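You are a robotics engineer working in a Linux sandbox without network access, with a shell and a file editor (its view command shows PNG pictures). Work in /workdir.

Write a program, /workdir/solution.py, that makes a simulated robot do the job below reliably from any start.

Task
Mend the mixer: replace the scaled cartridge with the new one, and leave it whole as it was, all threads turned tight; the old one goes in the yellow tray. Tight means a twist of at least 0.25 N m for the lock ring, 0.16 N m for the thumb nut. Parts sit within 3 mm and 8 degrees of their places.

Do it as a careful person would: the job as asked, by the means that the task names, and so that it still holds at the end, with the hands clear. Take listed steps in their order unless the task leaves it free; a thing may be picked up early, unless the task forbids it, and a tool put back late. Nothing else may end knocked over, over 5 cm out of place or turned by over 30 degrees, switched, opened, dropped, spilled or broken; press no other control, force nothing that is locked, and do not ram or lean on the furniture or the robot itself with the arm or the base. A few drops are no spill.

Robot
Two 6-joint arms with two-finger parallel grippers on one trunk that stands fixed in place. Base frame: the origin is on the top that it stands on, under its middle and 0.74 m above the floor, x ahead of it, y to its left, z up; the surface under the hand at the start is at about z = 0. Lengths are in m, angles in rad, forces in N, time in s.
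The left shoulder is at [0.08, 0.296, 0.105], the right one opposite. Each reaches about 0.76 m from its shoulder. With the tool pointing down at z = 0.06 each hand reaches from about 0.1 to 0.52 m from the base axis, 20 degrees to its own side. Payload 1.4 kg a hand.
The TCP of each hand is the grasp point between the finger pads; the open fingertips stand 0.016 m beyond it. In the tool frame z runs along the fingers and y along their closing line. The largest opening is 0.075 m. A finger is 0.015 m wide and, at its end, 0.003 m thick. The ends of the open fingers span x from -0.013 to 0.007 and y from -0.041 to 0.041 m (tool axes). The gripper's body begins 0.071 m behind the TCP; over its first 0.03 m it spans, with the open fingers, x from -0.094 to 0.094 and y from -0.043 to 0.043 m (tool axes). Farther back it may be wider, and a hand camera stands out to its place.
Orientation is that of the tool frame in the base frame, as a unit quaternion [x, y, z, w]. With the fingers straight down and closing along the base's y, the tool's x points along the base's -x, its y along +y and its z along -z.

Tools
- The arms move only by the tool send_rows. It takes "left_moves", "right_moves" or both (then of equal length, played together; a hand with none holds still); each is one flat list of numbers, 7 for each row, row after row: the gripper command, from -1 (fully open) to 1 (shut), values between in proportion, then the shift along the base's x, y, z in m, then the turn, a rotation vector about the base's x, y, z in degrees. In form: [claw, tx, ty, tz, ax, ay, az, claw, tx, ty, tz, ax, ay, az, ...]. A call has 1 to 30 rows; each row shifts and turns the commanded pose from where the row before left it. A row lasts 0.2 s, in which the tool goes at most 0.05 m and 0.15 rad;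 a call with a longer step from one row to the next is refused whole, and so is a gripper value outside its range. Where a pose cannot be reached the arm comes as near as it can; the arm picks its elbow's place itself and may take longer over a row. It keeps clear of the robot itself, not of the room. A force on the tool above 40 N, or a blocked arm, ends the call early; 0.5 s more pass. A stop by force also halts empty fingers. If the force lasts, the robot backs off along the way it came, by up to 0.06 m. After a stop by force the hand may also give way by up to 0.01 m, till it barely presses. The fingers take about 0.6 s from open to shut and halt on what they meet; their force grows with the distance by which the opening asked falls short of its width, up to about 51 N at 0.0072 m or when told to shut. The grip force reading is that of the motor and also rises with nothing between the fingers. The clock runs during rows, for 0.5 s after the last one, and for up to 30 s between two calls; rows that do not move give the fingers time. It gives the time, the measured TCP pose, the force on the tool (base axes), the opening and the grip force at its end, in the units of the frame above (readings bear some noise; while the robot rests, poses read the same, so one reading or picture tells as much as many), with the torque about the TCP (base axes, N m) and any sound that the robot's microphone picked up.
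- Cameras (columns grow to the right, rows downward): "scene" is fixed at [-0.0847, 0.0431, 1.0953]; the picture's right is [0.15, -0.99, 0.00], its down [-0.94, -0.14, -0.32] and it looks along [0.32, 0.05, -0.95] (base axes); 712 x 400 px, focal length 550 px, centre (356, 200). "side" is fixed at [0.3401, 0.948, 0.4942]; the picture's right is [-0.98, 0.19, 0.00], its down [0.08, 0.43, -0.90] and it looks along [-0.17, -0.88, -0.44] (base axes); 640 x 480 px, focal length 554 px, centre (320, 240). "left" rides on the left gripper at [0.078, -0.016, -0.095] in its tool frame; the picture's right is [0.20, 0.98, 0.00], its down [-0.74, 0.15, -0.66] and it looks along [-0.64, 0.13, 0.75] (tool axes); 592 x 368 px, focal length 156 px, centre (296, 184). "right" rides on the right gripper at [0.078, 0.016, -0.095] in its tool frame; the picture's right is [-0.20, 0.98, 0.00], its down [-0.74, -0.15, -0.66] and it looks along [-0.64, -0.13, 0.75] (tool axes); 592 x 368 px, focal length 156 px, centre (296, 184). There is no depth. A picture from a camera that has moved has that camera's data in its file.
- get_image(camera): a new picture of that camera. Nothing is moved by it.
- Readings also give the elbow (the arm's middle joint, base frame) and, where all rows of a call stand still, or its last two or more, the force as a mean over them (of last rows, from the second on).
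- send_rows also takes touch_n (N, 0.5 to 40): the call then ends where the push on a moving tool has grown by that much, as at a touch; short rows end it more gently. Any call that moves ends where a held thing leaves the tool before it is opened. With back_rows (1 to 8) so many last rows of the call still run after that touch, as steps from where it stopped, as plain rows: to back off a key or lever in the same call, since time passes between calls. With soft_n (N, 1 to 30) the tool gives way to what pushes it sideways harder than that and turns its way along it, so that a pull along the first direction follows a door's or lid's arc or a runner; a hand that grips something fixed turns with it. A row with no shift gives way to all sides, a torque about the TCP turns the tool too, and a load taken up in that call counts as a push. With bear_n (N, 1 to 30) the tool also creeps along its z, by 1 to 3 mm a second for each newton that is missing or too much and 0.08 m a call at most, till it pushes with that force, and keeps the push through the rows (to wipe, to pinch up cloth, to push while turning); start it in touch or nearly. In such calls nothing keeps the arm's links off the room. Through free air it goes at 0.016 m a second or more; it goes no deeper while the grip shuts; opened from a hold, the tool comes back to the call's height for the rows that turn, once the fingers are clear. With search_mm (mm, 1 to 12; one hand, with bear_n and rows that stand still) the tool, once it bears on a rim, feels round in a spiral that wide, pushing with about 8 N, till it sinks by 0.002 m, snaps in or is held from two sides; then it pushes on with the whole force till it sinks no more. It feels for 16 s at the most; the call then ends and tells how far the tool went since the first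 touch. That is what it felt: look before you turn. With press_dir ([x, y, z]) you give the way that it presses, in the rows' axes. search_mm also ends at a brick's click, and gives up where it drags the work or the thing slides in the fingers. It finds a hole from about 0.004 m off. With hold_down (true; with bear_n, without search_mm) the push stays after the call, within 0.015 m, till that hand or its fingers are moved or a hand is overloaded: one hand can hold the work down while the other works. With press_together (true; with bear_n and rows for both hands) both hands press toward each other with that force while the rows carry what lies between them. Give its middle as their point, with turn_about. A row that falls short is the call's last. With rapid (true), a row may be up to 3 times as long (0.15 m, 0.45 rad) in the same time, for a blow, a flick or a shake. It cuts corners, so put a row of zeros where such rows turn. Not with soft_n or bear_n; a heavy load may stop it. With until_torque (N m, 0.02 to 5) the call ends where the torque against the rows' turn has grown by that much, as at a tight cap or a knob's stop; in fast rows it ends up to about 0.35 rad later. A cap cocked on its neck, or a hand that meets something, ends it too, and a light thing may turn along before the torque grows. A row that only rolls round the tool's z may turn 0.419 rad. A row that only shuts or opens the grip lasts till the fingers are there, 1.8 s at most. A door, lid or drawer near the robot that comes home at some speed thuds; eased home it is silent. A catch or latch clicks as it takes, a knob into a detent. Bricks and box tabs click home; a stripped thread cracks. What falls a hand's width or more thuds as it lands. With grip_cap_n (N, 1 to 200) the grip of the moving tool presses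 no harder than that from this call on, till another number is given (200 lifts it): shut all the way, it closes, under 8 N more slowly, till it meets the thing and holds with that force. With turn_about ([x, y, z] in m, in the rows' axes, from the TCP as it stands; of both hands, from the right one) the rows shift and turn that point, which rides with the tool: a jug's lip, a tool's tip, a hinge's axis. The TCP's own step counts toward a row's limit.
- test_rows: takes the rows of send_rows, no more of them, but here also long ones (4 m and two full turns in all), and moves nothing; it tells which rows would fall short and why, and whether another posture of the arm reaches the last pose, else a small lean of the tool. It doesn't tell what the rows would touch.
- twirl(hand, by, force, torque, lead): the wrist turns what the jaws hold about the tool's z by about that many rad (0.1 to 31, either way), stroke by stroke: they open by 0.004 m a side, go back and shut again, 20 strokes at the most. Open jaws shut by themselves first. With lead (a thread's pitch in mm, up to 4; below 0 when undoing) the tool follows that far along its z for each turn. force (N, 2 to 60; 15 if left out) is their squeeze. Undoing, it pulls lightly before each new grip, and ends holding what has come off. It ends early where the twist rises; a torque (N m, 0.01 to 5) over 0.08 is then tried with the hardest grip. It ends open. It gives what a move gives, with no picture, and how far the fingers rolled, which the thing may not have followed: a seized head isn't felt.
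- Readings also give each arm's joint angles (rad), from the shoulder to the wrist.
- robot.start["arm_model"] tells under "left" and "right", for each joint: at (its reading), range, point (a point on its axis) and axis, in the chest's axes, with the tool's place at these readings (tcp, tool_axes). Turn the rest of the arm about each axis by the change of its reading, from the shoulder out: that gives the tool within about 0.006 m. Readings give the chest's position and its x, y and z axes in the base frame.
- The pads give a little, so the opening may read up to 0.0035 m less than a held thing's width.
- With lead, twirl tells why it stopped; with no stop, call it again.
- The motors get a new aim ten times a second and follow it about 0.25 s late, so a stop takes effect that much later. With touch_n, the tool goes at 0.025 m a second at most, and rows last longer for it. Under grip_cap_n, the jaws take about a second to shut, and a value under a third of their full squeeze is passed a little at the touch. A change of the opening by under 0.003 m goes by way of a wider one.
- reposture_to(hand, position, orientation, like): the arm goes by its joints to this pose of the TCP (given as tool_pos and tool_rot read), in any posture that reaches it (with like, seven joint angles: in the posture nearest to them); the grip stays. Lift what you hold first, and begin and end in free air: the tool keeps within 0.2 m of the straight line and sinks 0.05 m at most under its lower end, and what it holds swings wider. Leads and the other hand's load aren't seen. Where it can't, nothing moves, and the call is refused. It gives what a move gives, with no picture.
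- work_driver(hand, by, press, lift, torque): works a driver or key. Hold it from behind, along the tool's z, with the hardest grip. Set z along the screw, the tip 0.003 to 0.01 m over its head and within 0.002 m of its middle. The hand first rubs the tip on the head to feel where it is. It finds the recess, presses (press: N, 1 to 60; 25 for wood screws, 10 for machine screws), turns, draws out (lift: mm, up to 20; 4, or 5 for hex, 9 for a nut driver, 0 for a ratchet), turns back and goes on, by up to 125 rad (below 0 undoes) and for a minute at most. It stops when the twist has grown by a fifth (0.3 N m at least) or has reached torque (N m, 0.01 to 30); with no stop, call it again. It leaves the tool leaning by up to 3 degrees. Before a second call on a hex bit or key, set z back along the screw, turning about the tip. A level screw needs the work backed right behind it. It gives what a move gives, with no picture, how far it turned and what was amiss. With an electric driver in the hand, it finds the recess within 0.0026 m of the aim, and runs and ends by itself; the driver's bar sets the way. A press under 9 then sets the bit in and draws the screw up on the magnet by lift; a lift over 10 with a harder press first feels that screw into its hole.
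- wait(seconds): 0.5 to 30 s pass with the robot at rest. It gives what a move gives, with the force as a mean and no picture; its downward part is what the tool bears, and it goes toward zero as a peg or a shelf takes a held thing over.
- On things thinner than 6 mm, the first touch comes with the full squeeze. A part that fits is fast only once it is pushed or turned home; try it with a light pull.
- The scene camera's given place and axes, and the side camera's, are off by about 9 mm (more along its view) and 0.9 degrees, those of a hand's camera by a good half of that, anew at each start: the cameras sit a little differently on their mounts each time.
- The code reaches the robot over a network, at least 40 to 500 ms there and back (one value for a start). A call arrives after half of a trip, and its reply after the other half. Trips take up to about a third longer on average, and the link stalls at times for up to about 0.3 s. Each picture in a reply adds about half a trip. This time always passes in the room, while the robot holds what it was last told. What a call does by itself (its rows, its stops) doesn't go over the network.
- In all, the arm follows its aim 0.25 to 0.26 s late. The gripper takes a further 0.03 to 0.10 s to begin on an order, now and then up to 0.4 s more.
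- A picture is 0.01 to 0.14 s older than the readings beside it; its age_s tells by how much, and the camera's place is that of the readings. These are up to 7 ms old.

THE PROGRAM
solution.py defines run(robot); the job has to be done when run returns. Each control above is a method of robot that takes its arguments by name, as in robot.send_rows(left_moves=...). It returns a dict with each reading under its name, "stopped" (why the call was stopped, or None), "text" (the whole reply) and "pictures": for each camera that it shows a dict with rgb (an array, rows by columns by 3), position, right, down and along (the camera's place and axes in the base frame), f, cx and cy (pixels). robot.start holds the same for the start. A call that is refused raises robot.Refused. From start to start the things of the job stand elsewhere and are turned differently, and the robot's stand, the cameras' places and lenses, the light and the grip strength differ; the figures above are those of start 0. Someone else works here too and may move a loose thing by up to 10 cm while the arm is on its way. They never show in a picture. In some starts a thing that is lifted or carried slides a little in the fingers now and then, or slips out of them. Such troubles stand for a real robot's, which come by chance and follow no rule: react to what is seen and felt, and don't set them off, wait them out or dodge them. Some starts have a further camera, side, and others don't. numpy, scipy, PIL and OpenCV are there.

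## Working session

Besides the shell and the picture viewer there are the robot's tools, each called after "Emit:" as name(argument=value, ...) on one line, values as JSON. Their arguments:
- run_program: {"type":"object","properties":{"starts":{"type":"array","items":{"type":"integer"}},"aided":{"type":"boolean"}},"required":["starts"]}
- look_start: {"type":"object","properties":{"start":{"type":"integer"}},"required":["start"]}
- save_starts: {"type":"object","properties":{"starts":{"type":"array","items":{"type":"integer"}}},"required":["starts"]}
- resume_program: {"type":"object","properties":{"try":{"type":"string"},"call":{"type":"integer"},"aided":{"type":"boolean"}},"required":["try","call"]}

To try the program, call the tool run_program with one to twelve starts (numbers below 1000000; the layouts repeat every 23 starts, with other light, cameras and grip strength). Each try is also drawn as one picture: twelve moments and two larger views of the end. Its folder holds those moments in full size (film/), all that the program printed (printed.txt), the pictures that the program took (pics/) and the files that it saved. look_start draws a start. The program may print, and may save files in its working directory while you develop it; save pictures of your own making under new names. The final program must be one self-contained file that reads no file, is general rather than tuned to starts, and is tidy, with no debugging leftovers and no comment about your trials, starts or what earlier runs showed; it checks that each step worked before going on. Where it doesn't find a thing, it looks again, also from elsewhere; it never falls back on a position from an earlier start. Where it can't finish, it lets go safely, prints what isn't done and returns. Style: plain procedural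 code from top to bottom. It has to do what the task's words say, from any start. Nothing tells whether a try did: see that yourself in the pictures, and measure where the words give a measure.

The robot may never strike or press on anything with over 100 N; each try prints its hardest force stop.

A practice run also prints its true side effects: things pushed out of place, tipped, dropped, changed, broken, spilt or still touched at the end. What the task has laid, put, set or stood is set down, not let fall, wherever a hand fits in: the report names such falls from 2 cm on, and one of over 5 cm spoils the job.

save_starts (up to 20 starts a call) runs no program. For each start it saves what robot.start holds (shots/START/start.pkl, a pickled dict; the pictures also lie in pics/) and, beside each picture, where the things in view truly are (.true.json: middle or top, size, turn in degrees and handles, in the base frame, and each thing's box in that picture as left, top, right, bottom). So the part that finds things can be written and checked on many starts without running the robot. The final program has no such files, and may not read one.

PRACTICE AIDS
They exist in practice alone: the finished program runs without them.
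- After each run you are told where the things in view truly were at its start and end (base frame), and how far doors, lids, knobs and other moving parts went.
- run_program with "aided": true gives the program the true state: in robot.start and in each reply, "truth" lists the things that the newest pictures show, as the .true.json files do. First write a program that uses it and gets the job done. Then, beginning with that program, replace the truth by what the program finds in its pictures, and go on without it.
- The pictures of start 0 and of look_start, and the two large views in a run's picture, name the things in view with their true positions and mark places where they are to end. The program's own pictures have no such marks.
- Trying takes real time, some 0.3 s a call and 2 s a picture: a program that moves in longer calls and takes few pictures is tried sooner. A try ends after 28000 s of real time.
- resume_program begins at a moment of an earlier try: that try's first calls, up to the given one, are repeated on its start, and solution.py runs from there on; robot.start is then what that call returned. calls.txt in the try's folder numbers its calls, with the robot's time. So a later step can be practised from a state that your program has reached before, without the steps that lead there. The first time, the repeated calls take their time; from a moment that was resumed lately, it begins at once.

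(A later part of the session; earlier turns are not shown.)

Emit:
run_program(starts=[3016,3025,3026,3027,3028,3029,3030,3031,3032,3033,3034,3035])

```text
start 3016: the program ran to its end; ended at 1351 s after 716 calls; force stops 0; side effects: none; picture: runs/045_start3016/film.png
truly, at the start (base frame, m): new cartridge middle [0.159, 0.041, 0.043], turned 97.0 degrees; mixer handle middle [0.258, 0.15, 0.136], turned -90.0 degrees; cover dome middle [0.29, 0.15, 0.109], turned -90.0 degrees; thumb nut middle [0.29, 0.15, 0.154], turned -90.0 degrees; yellow tray top [0.172, -0.124, 0.004], turned -125.0 degrees; leaflet middle [0.463, 0.473, 0.133], turned -89.0 degrees; scrap tray middle [0.172, -0.124, 0.013], turned -125.0 degrees
truly, at the end (base frame, m): mixer handle middle [0.259, 0.15, 0.136], turned -90.0 degrees; cover dome middle [0.29, 0.15, 0.109], turned -90.0 degrees; thumb nut middle [0.29, 0.15, 0.154], turned -21.0 degrees; scaled cartridge middle [0.171, -0.127, 0.047], turned -132.0 degrees; yellow tray top [0.172, -0.124, 0.004], turned -125.0 degrees; leaflet middle [0.463, 0.473, 0.133], turned -89.0 degrees; scrap tray middle [0.172, -0.124, 0.013], turned -125.0 degrees
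The mixer is mended.

start 3025: the program ran to its end; ended at 1364 s after 777 calls; force stops 0; side effects: none; picture: runs/045_start3025/film.png
truly, at the start (base frame, m): new cartridge middle [0.245, -0.127, 0.043], turned 129.0 degrees; mixer handle middle [0.308, 0.15, 0.136], turned -90.0 degrees; cover dome middle [0.34, 0.15, 0.109], turned -90.0 degrees; thumb nut middle [0.34, 0.15, 0.154], turned -90.0 degrees; yellow tray top [0.387, -0.093, 0.004], turned -106.0 degrees; leaflet middle [0.57, 0.364, 0.133], turned -94.0 degrees; scrap tray middle [0.387, -0.093, 0.013], turned -106.0 degrees
truly, at the end (base frame, m): new cartridge middle [0.339, 0.15, 0.113], turned -90.0 degrees; mixer handle middle [0.309, 0.15, 0.136], turned -91.0 degrees; cover dome middle [0.34, 0.15, 0.109], turned -93.0 degrees; thumb nut middle [0.34, 0.15, 0.154], turned -21.0 degrees; scaled cartridge middle [0.393, -0.096, 0.047], turned -112.0 degrees; yellow tray top [0.387, -0.093, 0.004], turned -106.0 degrees
Mishap: the limit collar slipped out of the fingers.
The mixer is mended.

start 3026: the program ran to its end; ended at 1421 s after 858 calls; force stops 0; side effects: none; picture: runs/045_start3026/film.png
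truly, at the start (base frame, m): new cartridge middle [0.224, 0.08, 0.043], turned -60.0 degrees; mixer handle middle [0.308, 0.15, 0.136], turned -90.0 degrees; cover dome middle [0.34, 0.15, 0.109], turned -90.0 degrees; thumb nut middle [0.34, 0.15, 0.154], turned -90.0 degrees; yellow tray top [0.233, -0.097, 0.004], turned -88.0 degrees; scrap tray middle [0.233, -0.097, 0.013], turned -88.0 degrees; leaflet middle [0.495, 0.545, 0.133], turned -92.0 degrees
truly, at the end (base frame, m): new cartridge middle [0.339, 0.15, 0.113], turned -88.0 degrees; mixer handle middle [0.309, 0.15, 0.136], turned -89.0 degrees; cover dome middle [0.34, 0.15, 0.109], turned -97.0 degrees; thumb nut middle [0.34, 0.15, 0.154], turned -21.0 degrees; scaled cartridge middle [0.232, -0.101, 0.047], turned -129.0 degrees; yellow tray top [0.233, -0.097, 0.004], turned -88.0 degrees; leaflet middle [0.495, 0.545, 0.133], turned -92.0 degrees; scrap tray middle [0.233, -0.097, 0.013], turned -88.0 degrees
Mishap: the handle slipped out of the fingers.
Mishap: the handle slipped out of the fingers.
Mishap: the limit collar slipped out of the fingers.
The mixer is mended.

start 3027: the program ran to its end; ended at 1602 s after 739 calls; force stops 0; side effects: none; picture: runs/045_start3027/film.png
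truly, at the start (base frame, m): new cartridge middle [0.199, 0.108, 0.043], turned -35.0 degrees; mixer handle middle [0.308, 0.15, 0.136], turned -90.0 degrees; cover dome middle [0.34, 0.15, 0.109], turned -90.0 degrees; thumb nut middle [0.34, 0.15, 0.154], turned -90.0 degrees; yellow tray top [0.177, -0.081, 0.004], turned -177.0 degrees; leaflet middle [0.547, 0.505, 0.133], turned -105.0 degrees; scrap tray middle [0.177, -0.081, 0.013], turned -177.0 degrees
truly, at the end (base frame, m): new cartridge middle [0.338, 0.15, 0.113], turned -86.0 degrees; mixer handle middle [0.308, 0.149, 0.136], turned -88.0 degrees; cover dome middle [0.34, 0.15, 0.109], turned -90.0 degrees; thumb nut middle [0.34, 0.15, 0.154], turned -20.0 degrees; scaled cartridge middle [0.179, -0.082, 0.047], turned -134.0 degrees; yellow tray top [0.177, -0.081, 0.004], turned -177.0 degrees; leaflet middle [0.547, 0.505, 0.133], turned -105.0 degrees; scrap tray middle [0.177, -0.081, 0.013], turned -177.0 degrees
The mixer is mended.

start 3028: the program ran to its end; ended at 1365 s after 718 calls; force stops 0; side effects: none; picture: runs/045_start3028/film.png
truly, at the start (base frame, m): new cartridge middle [0.192, 0.104, 0.043], turned 73.0 degrees; mixer handle middle [0.308, 0.15, 0.136], turned -90.0 degrees; cover dome middle [0.34, 0.15, 0.109], turned -90.0 degrees; thumb nut middle [0.34, 0.15, 0.154], turned -90.0 degrees; yellow tray top [0.336, -0.122, 0.004], turned -89.0 degrees; scrap tray middle [0.336, -0.122, 0.013], turned -89.0 degrees; leaflet middle [0.656, 0.384, 0.133], turned -94.0 degrees
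truly, at the end (base frame, m): new cartridge middle [0.338, 0.15, 0.113], turned -89.0 degrees; mixer handle middle [0.308, 0.15, 0.136], turned -90.0 degrees; cover dome middle [0.34, 0.15, 0.109], turned -92.0 degrees; thumb nut middle [0.34, 0.15, 0.154], turned -21.0 degrees; scaled cartridge middle [0.337, -0.122, 0.047], turned -118.0 degrees; yellow tray top [0.336, -0.122, 0.004], turned -89.0 degrees; scrap tray middle [0.336, -0.122, 0.013], turned -89.0 degrees
The mixer is mended.

start 3029: the program ran to its end; ended at 1590 s after 714 calls; force stops 0; side effects: none; picture: runs/045_start3029/film.png
truly, at the start (base frame, m): new cartridge middle [0.225, 0.051, 0.043], turned 17.0 degrees; mixer handle middle [0.308, 0.15, 0.136], turned -90.0 degrees; cover dome middle [0.34, 0.15, 0.109], turned -90.0 degrees; thumb nut middle [0.34, 0.15, 0.154], turned -90.0 degrees; yellow tray top [0.245, -0.128, 0.004], turned 111.0 degrees; scrap tray middle [0.245, -0.128, 0.013], turned 111.0 degrees; leaflet middle [0.652, 0.427, 0.133], turned -90.0 degrees
truly, at the end (base frame, m): new cartridge middle [0.339, 0.15, 0.113], turned -89.0 degrees; mixer handle middle [0.309, 0.15, 0.136], turned -90.0 degrees; cover dome middle [0.34, 0.15, 0.109], turned -91.0 degrees; thumb nut middle [0.34, 0.15, 0.154], turned -22.0 degrees; scaled cartridge middle [0.247, -0.127, 0.047], turned -129.0 degrees; yellow tray top [0.245, -0.128, 0.004], turned 111.0 degrees; scrap tray middle [0.245, -0.128, 0.013], turned 111.0 degrees
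The mixer is mended.

start 3030: the program ran to its end; ended at 1031 s after 666 calls; force stops 0; side effects: none; picture: runs/045_start3030/film.png
truly, at the start (base frame, m): new cartridge middle [0.244, 0.122, 0.043], turned -11.0 degrees; mixer handle middle [0.308, 0.15, 0.136], turned -90.0 degrees; cover dome middle [0.34, 0.15, 0.109], turned -90.0 degrees; thumb nut middle [0.34, 0.15, 0.154], turned -90.0 degrees; yellow tray top [0.29, -0.178, 0.004], turned -92.0 degrees; scrap tray middle [0.29, -0.178, 0.013], turned -92.0 degrees; leaflet middle [0.631, 0.365, 0.133], turned -86.0 degrees
truly, at the end (base frame, m): new cartridge middle [0.244, 0.122, 0.043], turned -11.0 degrees; mixer handle middle [0.308, 0.148, 0.134], turned -88.0 degrees; cover dome middle [0.34, 0.15, 0.109], turned -90.0 degrees; thumb nut middle [0.315, 0.187, 0.03], turned -115.0 degrees; yellow tray top [0.29, -0.178, 0.004], turned -92.0 degrees; scrap tray middle [0.29, -0.178, 0.013], turned -92.0 degrees
Mishap: the thumb nut slipped out of the fingers.
Mishap: the thumb nut is out of reach.
Mishap: the thumb nut is not to be seen.
Mishap: the thumb nut is not to be seen.
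Mishap: the thumb nut is not to be seen.
Mishap: the thumb nut is not to be seen.
Mishap: the thumb nut is not to be seen.
Stopped: too many mishaps with the thumb nut.
Not done: remove the thumb nut, remove the handle, remove the cover dome, remove the limit collar, remove the lock ring, discard the old cartridge, put on the new cartridge, put on the lock ring, put on the limit collar, put on the cover dome, put on the handle, put on the thumb nut, straighten the handle.

start 3031: the program ran to its end; ended at 1270 s after 699 calls; force stops 0; side effects: none; picture: runs/045_start3031/film.png
truly, at the start (base frame, m): new cartridge middle [0.229, 0.058, 0.043], turned 152.0 degrees; mixer handle middle [0.308, 0.15, 0.136], turned -90.0 degrees; cover dome middle [0.34, 0.15, 0.109], turned -90.0 degrees; thumb nut middle [0.34, 0.15, 0.154], turned -90.0 degrees; yellow tray top [0.338, -0.129, 0.004], turned -96.0 degrees; scrap tray middle [0.338, -0.129, 0.013], turned -96.0 degrees; leaflet middle [0.608, 0.369, 0.133], turned -106.0 degrees
truly, at the end (base frame, m): new cartridge middle [0.338, 0.15, 0.113], turned -90.0 degrees; mixer handle middle [0.308, 0.15, 0.136], turned -91.0 degrees; cover dome middle [0.34, 0.15, 0.109], turned -91.0 degrees; thumb nut middle [0.34, 0.15, 0.154], turned -13.0 degrees; scaled cartridge middle [0.344, -0.131, 0.047], turned -117.0 degrees; yellow tray top [0.338, -0.129, 0.004], turned -96.0 degrees; scrap tray middle [0.338, -0.129, 0.013], turned -96.0 degrees
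The mixer is mended.

start 3032: the program ran to its end; ended at 1739 s after 832 calls; force stops 0; side effects: none; picture: runs/045_start3032/film.png
truly, at the start (base frame, m): new cartridge middle [0.188, -0.01, 0.043], turned 117.0 degrees; mixer handle middle [0.308, 0.15, 0.136], turned -90.0 degrees; cover dome middle [0.34, 0.15, 0.109], turned -90.0 degrees; thumb nut middle [0.34, 0.15, 0.154], turned -90.0 degrees; yellow tray top [0.26, -0.167, 0.004], turned -58.0 degrees; scrap tray middle [0.26, -0.167, 0.013], turned -58.0 degrees; leaflet middle [0.607, 0.407, 0.133], turned -79.0 degrees
truly, at the end (base frame, m): new cartridge middle [0.339, 0.149, 0.113], turned -89.0 degrees; mixer handle middle [0.309, 0.15, 0.136], turned -90.0 degrees; cover dome middle [0.34, 0.15, 0.109], turned -107.0 degrees; thumb nut middle [0.34, 0.15, 0.154], turned -53.0 degrees; scaled cartridge middle [0.254, -0.162, 0.047], turned -129.0 degrees; yellow tray top [0.26, -0.167, 0.004], turned -58.0 degrees; scrap tray middle [0.26, -0.167, 0.013], turned -58.0 degrees
Mishap: the thumb nut slipped out of the fingers.
The mixer is mended.

start 3033: the program ran to its end; ended at 1239 s after 746 calls; force stops 0; side effects: none; picture: runs/045_start3033/film.png
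truly, at the start (base frame, m): new cartridge middle [0.191, -0.061, 0.043], turned -66.0 degrees; mixer handle middle [0.308, 0.15, 0.136], turned -90.0 degrees; cover dome middle [0.34, 0.15, 0.109], turned -90.0 degrees; thumb nut middle [0.34, 0.15, 0.154], turned -90.0 degrees; yellow tray top [0.356, -0.067, 0.004], turned -129.0 degrees; leaflet middle [0.569, 0.373, 0.133], turned -86.0 degrees; scrap tray middle [0.356, -0.067, 0.013], turned -129.0 degrees
truly, at the end (base frame, m): new cartridge middle [0.339, 0.15, 0.113], turned -93.0 degrees; mixer handle middle [0.309, 0.151, 0.136], turned -91.0 degrees; cover dome middle [0.34, 0.15, 0.109], turned -92.0 degrees; thumb nut middle [0.34, 0.15, 0.154], turned -21.0 degrees; scaled cartridge middle [0.353, -0.066, 0.047], turned -113.0 degrees; yellow tray top [0.356, -0.067, 0.004], turned -129.0 degrees
The mixer is mended.

start 3034: the program ran to its end; ended at 1594 s after 885 calls; force stops 0; side effects: none; picture: runs/045_start3034/film.png
truly, at the start (base frame, m): new cartridge middle [0.2, -0.112, 0.043], turned -21.0 degrees; mixer handle middle [0.208, 0.1, 0.136], turned -90.0 degrees; cover dome middle [0.24, 0.1, 0.109], turned -90.0 degrees; thumb nut middle [0.24, 0.1, 0.154], turned -90.0 degrees; yellow tray top [0.367, -0.223, 0.004], turned -64.0 degrees; scrap tray middle [0.367, -0.223, 0.013], turned -64.0 degrees; leaflet middle [0.448, 0.475, 0.133], turned -88.0 degrees
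truly, at the end (base frame, m): new cartridge middle [0.239, 0.1, 0.113], turned -90.0 degrees; mixer handle middle [0.209, 0.1, 0.136], turned -91.0 degrees; cover dome middle [0.24, 0.1, 0.109], turned -90.0 degrees; thumb nut middle [0.24, 0.1, 0.154], turned -20.0 degrees; scaled cartridge middle [0.364, -0.209, 0.047], turned -104.0 degrees; yellow tray top [0.367, -0.223, 0.004], turned -64.0 degrees; leaflet middle [0.448, 0.475, 0.133], turned -88.0 degrees; scrap tray middle [0.367, -0.223, 0.013], turned -64.0 degrees
Mishap: the handle slipped out of the fingers.
The mixer is mended.

start 3035: the program ran to its end; ended at 1438 s after 903 calls; force stops 0; side effects: none; picture: runs/045_start3035/film.png
truly, at the start (base frame, m): new cartridge middle [0.234, -0.081, 0.043], turned -74.0 degrees; mixer handle middle [0.208, 0.1, 0.136], turned -90.0 degrees; cover dome middle [0.24, 0.1, 0.109], turned -90.0 degrees; thumb nut middle [0.24, 0.1, 0.154], turned -90.0 degrees; yellow tray top [0.361, -0.145, 0.004], turned -54.0 degrees; scrap tray middle [0.361, -0.145, 0.013], turned -54.0 degrees; leaflet middle [0.408, 0.455, 0.133], turned -84.0 degrees
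truly, at the end (base frame, m): new cartridge middle [0.239, 0.1, 0.113], turned -93.0 degrees; mixer handle middle [0.209, 0.101, 0.136], turned -92.0 degrees; cover dome middle [0.24, 0.1, 0.109], turned -91.0 degrees; thumb nut middle [0.24, 0.1, 0.154], turned -27.0 degrees; scaled cartridge middle [0.362, -0.142, 0.047], turned -98.0 degrees; yellow tray top [0.361, -0.145, 0.004], turned -54.0 degrees; leaflet middle [0.408, 0.455, 0.133], turned -84.0 degrees; scrap tray middle [0.361, -0.145, 0.013], turned -54.0 degrees
Mishap: the handle does not go into its place.
Mishap: the handle slipped out of the fingers.
The mixer is mended.
```

```bash
cd /workdir; ls runs/045_start3030 runs/045_start3030/pics | head -60; ls runs/045_start3030/pics | wc -l; cat runs/045_start3030/calls.txt | sed -n 95,150p | cut -c1-200
```

```text
runs/045_start3030:
calls.txt
film
film.png
pics
printed.txt
solution.py

runs/045_start3030/pics:
000_left.json
000_left.png
000_right.json
000_right.png
000_scene.json
000_scene.png
000_side.json
000_side.png
008_left.json
008_left.png
010_left.json
010_left.png
014_left.json
014_left.png
018_left.json
018_left.png
021_left.json
021_left.png
025_left.json
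025_left.png
029_left.json
029_left.png
033_left.json
033_left.png
037_left.json
037_left.png
040_left.json
040_left.png
044_left.json
044_left.png
049_left.json
049_left.png
052_left.json
052_left.png
059_left.json
059_left.png
066_left.json
066_left.png
072_left.json
072_left.png
078_left.json
078_left.png
085_left.json
085_left.png
091_left.json
091_left.png
098_left.json
098_left.png
106_left.json
106_left.png
113_left.json
344
95 180.2 s send_rows
96 185.1 s send_rows
97 185.3 s get_image
98 186.4 s reposture_to
99 187.7 s send_rows
100 191.8 s send_rows
101 193.1 s send_rows
102 194.1 s send_rows
103 198.6 s send_rows
104 198.8 s get_image
105 199.9 s reposture_to
106 201.2 s send_rows
107 205.3 s send_rows
108 206.6 s send_rows
109 207.7 s send_rows
110 212.3 s send_rows
111 212.4 s get_image
112 213.5 s reposture_to
113 214.8 s send_rows
114 218.9 s send_rows
115 220.2 s send_rows
116 221.2 s send_rows
117 226.2 s send_rows
118 226.3 s get_image
119 227.8 s send_rows
120 231.9 s send_rows
121 233.2 s send_rows
122 235.2 s send_rows
123 237.6 s send_rows
124 238.5 s reposture_to
125 240.0 s send_rows
126 241.3 s send_rows
127 242.9 s send_rows
128 243.8 s reposture_to
129 244.0 s get_image
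130 246.8 s send_rows
131 247.7 s reposture_to
132 247.8 s get_image
133 252.0 s send_rows
134 252.9 s reposture_to
135 253.1 s get_image
136 255.1 s send_rows
137 256.0 s reposture_to
138 256.2 s get_image
139 259.0 s send_rows
140 259.9 s reposture_to
141 260.0 s get_image
142 261.6 s reposture_to
143 262.8 s send_rows
144 264.1 s send_rows
145 265.6 s send_rows
146 266.5 s reposture_to
147 266.7 s get_image
148 269.3 s send_rows
149 270.2 s reposture_to
150 270.4 s get_image
```

View /workdir/runs/045_start3030/film.png

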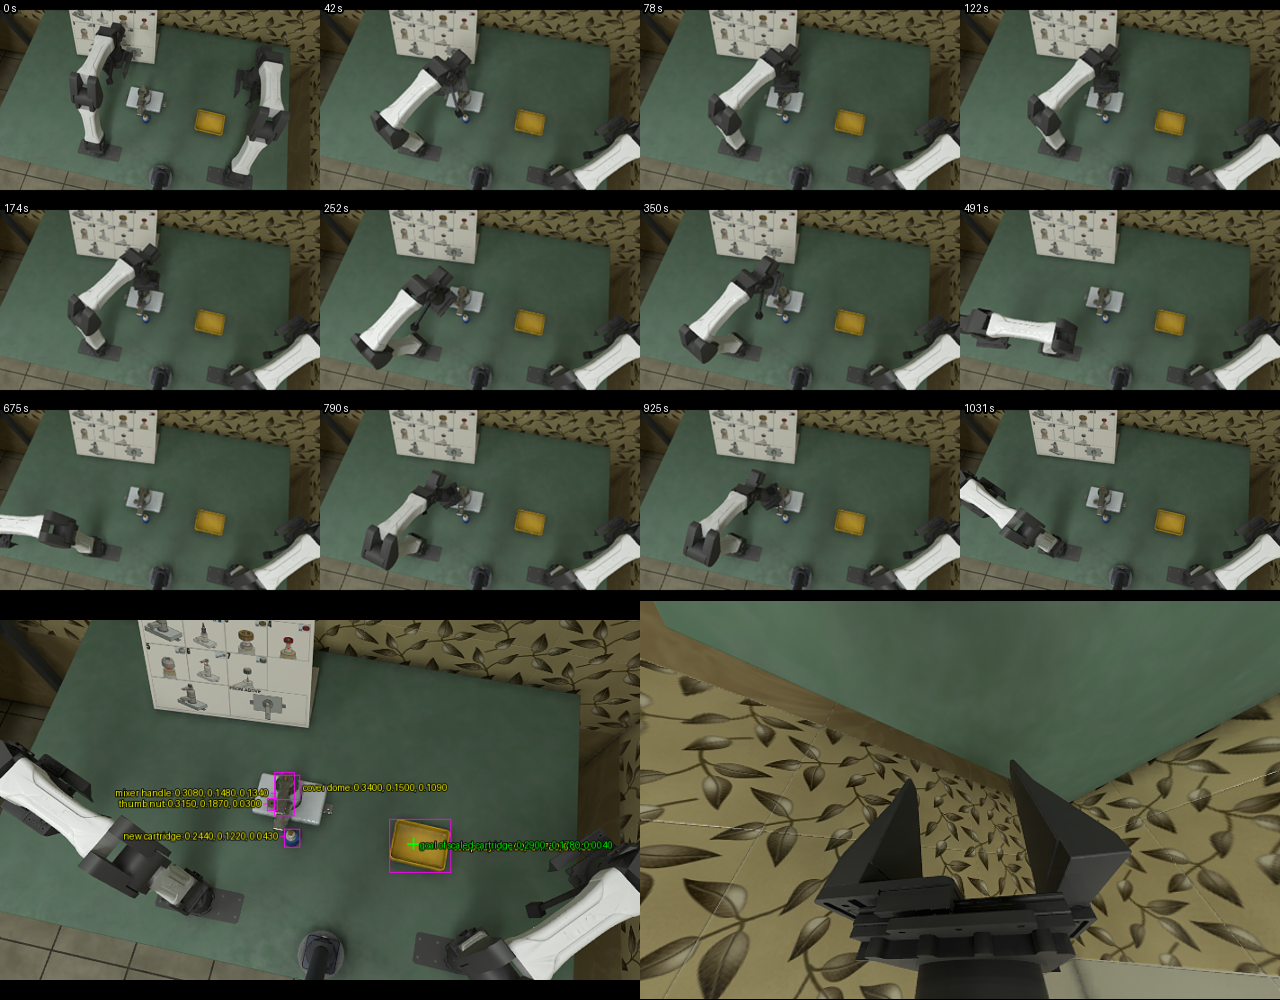

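```bash
cd /workdir && cat tools/L.py && python3 - <<'EOF'
import glob,cv2,numpy as np,os
fs=sorted(glob.glob('runs/045_start3030/pics/*_left.png'))
ns=[int(os.path.basename(f)[:3]) for f in fs]
print([n for n in ns if 115<n<260])
sel=[f for f,n in zip(fs,ns) if 125<=n][:20]
ims=[]
for f in sel:
    im=cv2.imread(f); im=cv2.resize(im,(444,276)); cv2.putText(im,os.path.basename(f)[:3],(4,18),0,.6,(0,255,255),2); ims.append(im)
cv2.imwrite('/tmp/m.png',np.vstack([np.hstack(ims[i:i+4]) for i in range(0,20,4)]))
EOF
```

```text
"""exec(open('tools/L.py').read()); L=load('024_start6'); pic=at(L,n) restores state before call n"""
import glob,pickle,copy,sys,os
for _f in sorted(glob.glob('/workdir/src/*.py')):exec(open(_f).read())
np.set_printoptions(precision=4,suppress=True,linewidth=200)
def load(name):
    d=pickle.load(open(f'/workdir/runs/{name}/log.pkl','rb'));d['name']=name
    d['by']={c['n']:c for c in d['log']};return d
def truth(L,n):
    T={t['name']:t for t in L['start'].get('truth',[])}
    for c in L['log'][:n]:
        for t in c.get('truth',[]):T[t['name']]=t
    return T
def raw(c):return cv2.imdecode(np.frombuffer(c['picture']['rgb'],np.uint8),1)
def picture_of(c):
    p=c['picture'];return SimpleNamespace(rgb=balanced(raw(c)),f=p['f'],centre=np.array([p['cx'],p['cy']])-.5)
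def at(L,n,after=False):
    global take_picture
    c=L['by'][n]
    st,parts=copy.deepcopy((L['by'][n+1]['before'] if n+1 in L['by'] else L['end']) if after else c['before'])
    by={p.name:p for p in PARTS}
    if isinstance(parts,dict):
        for name,(k,place) in parts.items():by[name].form,by[name].place=by[name].forms[k],place
        st['fitted']=[by[n_] for n_ in st['fitted']]
        st['held']=st['held'] and SimpleNamespace(**dict(st['held'],part=by[st['held']['part']]))
    else:
        for p in parts:by[p.name].place=p.place;by[p.name].form=by[p.name].forms[0]
        st['fitted']=[by[p.name] for p in st['fitted']]
        if st.get('held'):st['held'].part=by[st['held'].part.name]
        st['tray']=None;st['tray_lean']=LEAN
    vars(now).clear();now.missed=[];now.decoys=[];vars(now).update(st)
    rd=[d for d in L['log'][:n-(not after)] if 'left_tool_pos' in d]
    now.reading=rd[-1] if rd else L['start']
    if 'picture' in c:
        pic=picture_of(c);take_picture=lambda:pic;return pic
def pics(L,*words):return [c['n'] for c in L['log'] if 'picture' in c and all(w in c['stack'] for w in words)]
def draw(c,shapes=(),view=None,zoom=2,crop=None,text=''):
    im=cv2.resize(raw(c)[...,::-1],None,fx=zoom,fy=zoom,interpolation=cv2.INTER_CUBIC)
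    for k,sh in enumerate(shapes):
        for piece in sh:
            px=(project(view,in_front(view,piece))+.5)*zoom-.5
            if len(px):cv2.polylines(im,[cv2.convexHull(np.round(px*16).astype(np.int32))],True,[(0,0,255),(255,0,255),(0,255,255),(255,255,0)][k%4],1,cv2.LINE_AA,4)
    if crop:x,y,w,h=[int(v*zoom) for v in crop];x=max(0,x);y=max(0,y);im=im[y:y+h,x:x+w]
    im=im.copy();cv2.putText(im,f"{c['n']} {text}",(4,16),0,.5,(255,255,255),1);return im
def mont(ims,cols,path):
    h=max(i.shape[0] for i in ims);w=max(i.shape[1] for i in ims);rows=-(-len(ims)//cols);o=np.zeros((rows*h,cols*w,3),np.uint8)
    for k,i in enumerate(ims):o[k//cols*h:k//cols*h+i.shape[0],k%cols*w:k%cols*w+i.shape[1]]=i
    cv2.imwrite(path,o)
def calls(L,a,b):
    for c in L['log'][a-1:b]:
        at(L,c['n'],True);T={t['name']:(t.get('centre'),t.get('yaw'),t.get('tilt')) for t in c.get('truth',[])}
        print(c['n'],'/'.join(c['stack'][2:-1])[-50:],c['call'][:4],len(c['kw'].get('left_moves',[]))//7,(hand()[0]*1000).round(1),'w',c.get('left_gripper_width'),c.get('left_gripper_force'),'F',c.get('left_ft_force'),c.get('left_ft_torque'),c.get('stopped') or '',[l for l in c['text'].split('\n') if 'heard' in l],*[T.get(k) for k in WATCH])
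WATCH=[]
def mcalls(L,a,b,name):
    """hand/held relative to the mixer axis (world axes), mm"""
    m=np.round([t for t in L['start']['truth'] if t['name']=='cover dome'][0]['centre'],2)*[1,1,0]
    for c in L['log'][a-1:b]:
        at(L,c['n'],True);t=truth(L,c['n'])[name];p=held_pose()[0] if now.held else hand()[0]
        print(c['n'],'/'.join(c['stack'][3:-1])[-34:].ljust(34),'est',((p-mixer()[0])*1000).round(1),'true',((t['centre']-m)*1000).round(),t['yaw'],t['tilt'],'aim-q',((now.aim-now.q)*1000).round().astype(int),'F',c.get('left_ft_force'),c.get('left_ft_torque',[0,0,''])[2],[l for l in c['text'].split('\n') if 'heard' in l] or '')
[122, 130, 138, 146, 158, 161, 165, 168, 171, 178, 181, 184, 187, 191, 194, 197, 201, 204, 207, 210, 214, 217, 223, 227, 229, 234, 237, 240, 243, 250, 259]
```

View /tmp/m.png

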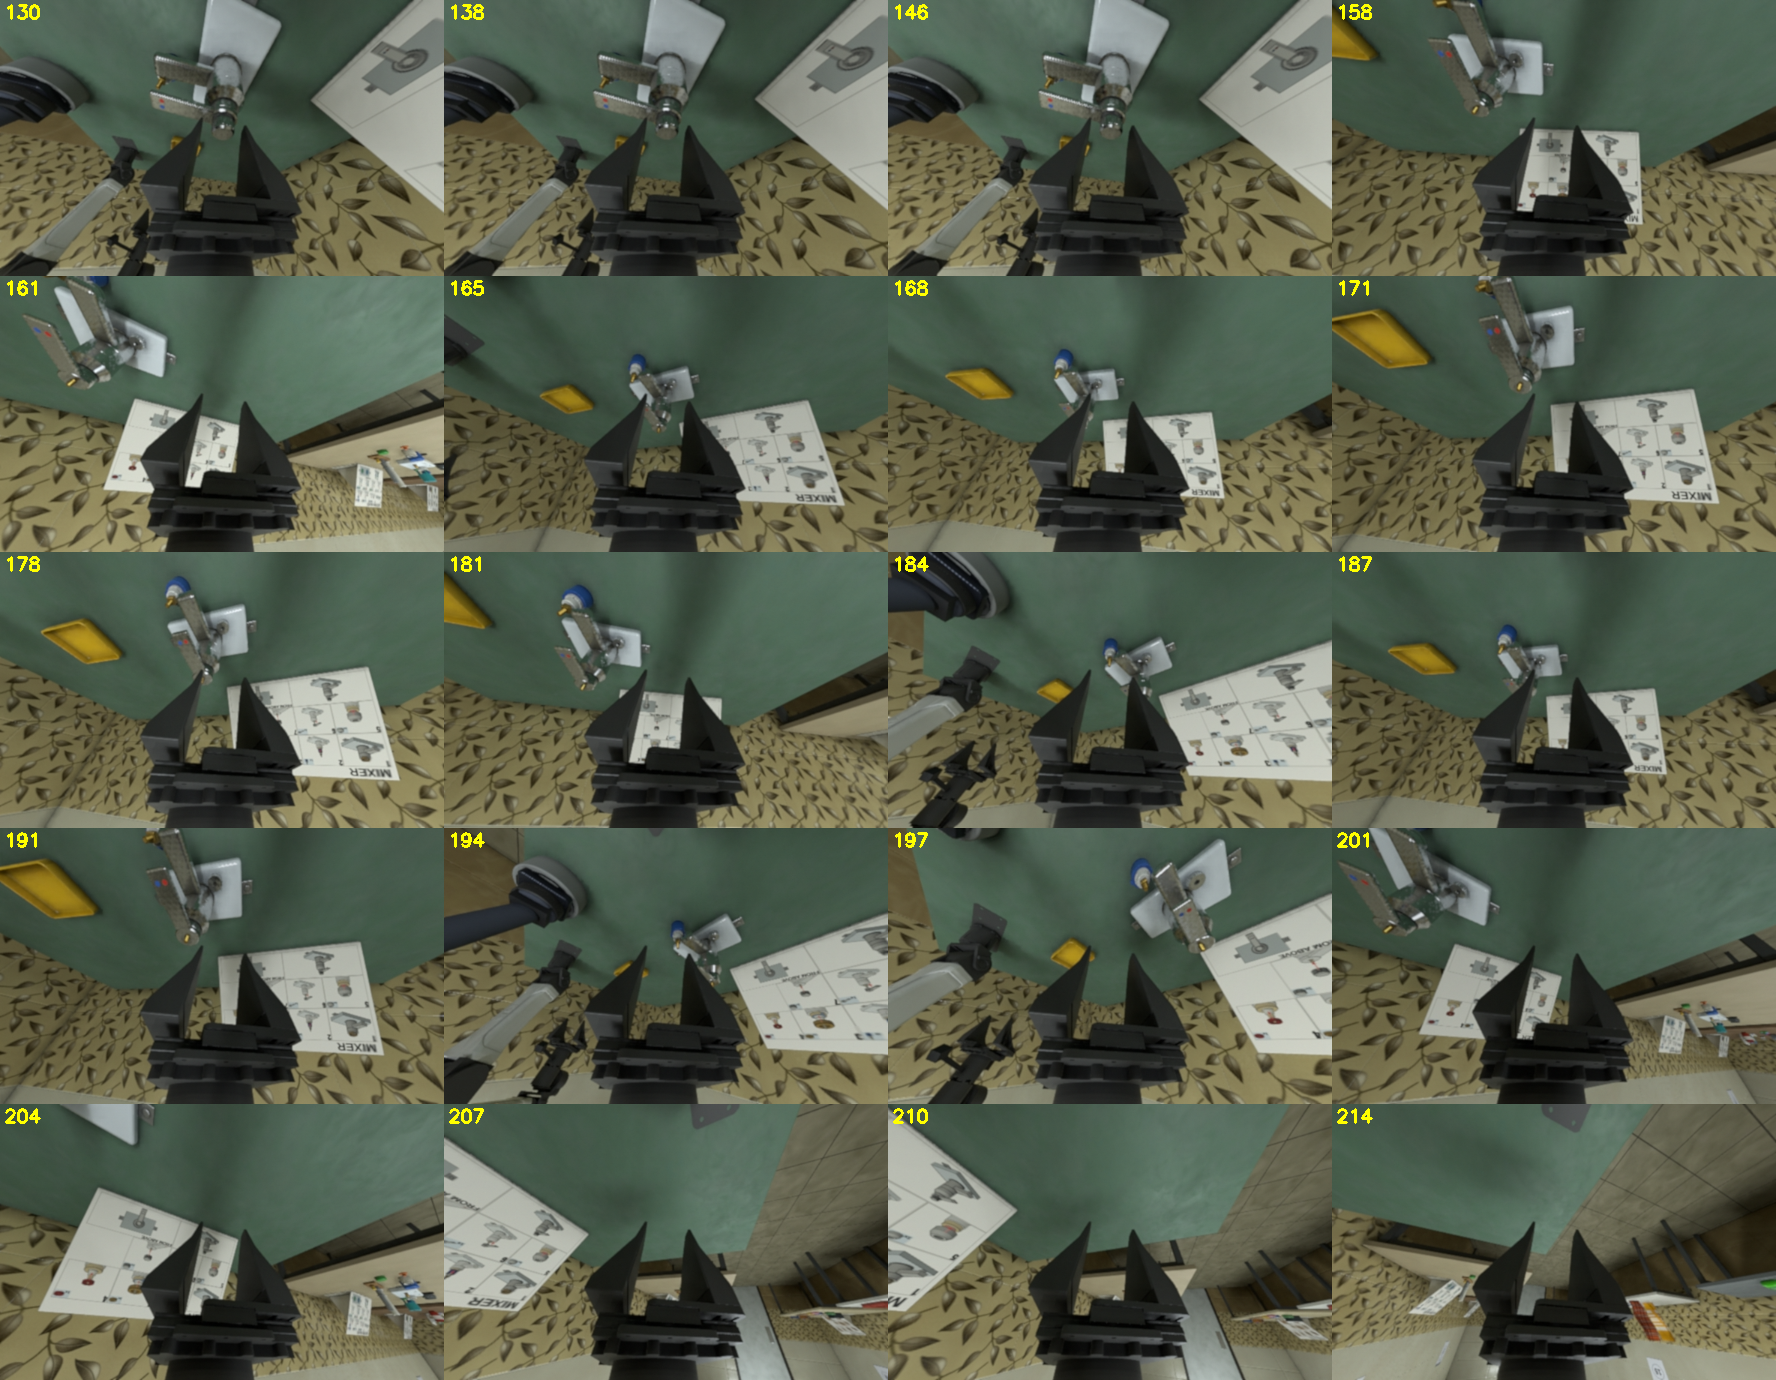

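```bash
cd /workdir && ls runs/045_start3032/film; grep -h "thumb nut middle" -o /dev/null; python3 - <<'EOF'
import glob,cv2,numpy as np,os
fs=sorted(glob.glob('runs/045_start3032/pics/*_left.png'))
ns=[int(os.path.basename(f)[:3]) for f in fs]
print(ns[-60:])
sel=fs[-36:]
ims=[]
for f in sel:
    im=cv2.imread(f)[20:240,150:450]; cv2.putText(im,os.path.basename(f)[:3],(4,18),0,.6,(0,255,255),2); ims.append(im)
cv2.imwrite('/tmp/m.png',np.vstack([np.hstack(ims[i:i+6]) for i in range(0,36,6)]))
EOF
tail -60 runs/045_start3032/calls.txt | awk '{printf "%s:%s:%s ", $1,$2,substr($4,1,4)}'; echo; tail -60 runs/045_start3031/calls.txt | awk '{printf "%s:%s:%s ", $1,$2,substr($4,1,4)}'
```

```text
00_0s.png
01_51s.png
02_106s.png
03_158s.png
04_262s.png
05_407s.png
06_636s.png
07_832s.png
08_1027s.png
09_1203s.png
10_1480s.png
11_1739s.png
[579, 583, 585, 587, 589, 597, 602, 616, 620, 622, 624, 626, 633, 638, 651, 654, 657, 659, 661, 668, 673, 675, 677, 679, 703, 706, 708, 710, 712, 718, 723, 725, 728, 730, 733, 747, 750, 752, 754, 756, 763, 768, 770, 774, 785, 792, 799, 806, 814, 821, 828, 835, 842, 850, 857, 864, 871, 877, 892, 893]
773:1618.7:repo 774:1621.0:send 775:1623.4:send 776:1625.9:send 777:1628.0:send 778:1633.0:send 779:1633.5:get_ 780:1635.0:repo 781:1637.3:send 782:1639.7:send 783:1642.2:send 784:1644.4:send 785:1649.5:send 786:1650.0:get_ 787:1651.5:repo 788:1653.7:send 789:1656.2:send 790:1658.5:send 791:1660.8:send 792:1666.0:send 793:1666.4:get_ 794:1667.9:repo 795:1670.3:send 796:1672.7:send 797:1675.1:send 798:1677.3:send 799:1682.3:send 800:1682.9:get_ 801:1684.6:repo 802:1686.8:send 803:1689.2:send 804:1691.5:send 805:1693.8:send 806:1698.7:send 807:1699.3:get_ 808:1701.0:repo 809:1703.1:send 810:1705.6:send 811:1706.9:repo 812:1708.9:send 813:1709.4:get_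 814:1711.0:repo 815:1712.5:send 816:1713.9:send 817:1715.2:send 818:1716.6:send 819:1718.0:send 820:1719.4:send 821:1720.9:send 822:1722.0:repo 823:1723.8:send 824:1725.8:send 825:1727.8:send 826:1729.0:repo 827:1729.4:get_ 828:1730.2:get_ 829:1731.6:repo 830:1733.2:send 831:1737.8:send 832:1739.1:repo 
640:1164.0:send 641:1165.9:send 642:1170.6:send 643:1170.8:get_ 644:1171.9:repo 645:1174.0:send 646:1176.1:send 647:1178.2:send 648:1180.1:send 649:1184.8:send 650:1184.9:get_ 651:1186.0:repo 652:1187.9:send 653:1190.0:send 654:1192.1:send 655:1194.0:send 656:1198.7:send 657:1198.9:get_ 658:1200.0:repo 659:1201.9:send 660:1204.0:send 661:1206.1:send 662:1208.0:send 663:1212.7:send 664:1212.8:get_ 665:1214.0:repo 666:1216.1:send 667:1218.2:send 668:1220.3:send 669:1222.2:send 670:1226.9:send 671:1227.1:get_ 672:1229.4:send 673:1231.5:send 674:1233.8:send 675:1235.7:send 676:1240.3:send 677:1240.5:get_ 678:1241.6:repo 679:1243.7:send 680:1245.8:send 681:1246.7:repo 682:1248.4:send 683:1248.6:get_ 684:1250.1:send 685:1251.2:send 686:1252.3:send 687:1253.4:send 688:1254.5:send 689:1255.4:repo 690:1256.7:send 691:1258.4:send 692:1260.1:send 693:1261.0:repo 694:1261.4:get_ 695:1261.8:get_ 696:1262.8:repo 697:1264.1:send 698:1268.6:send 699:1269.5:repo 
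```

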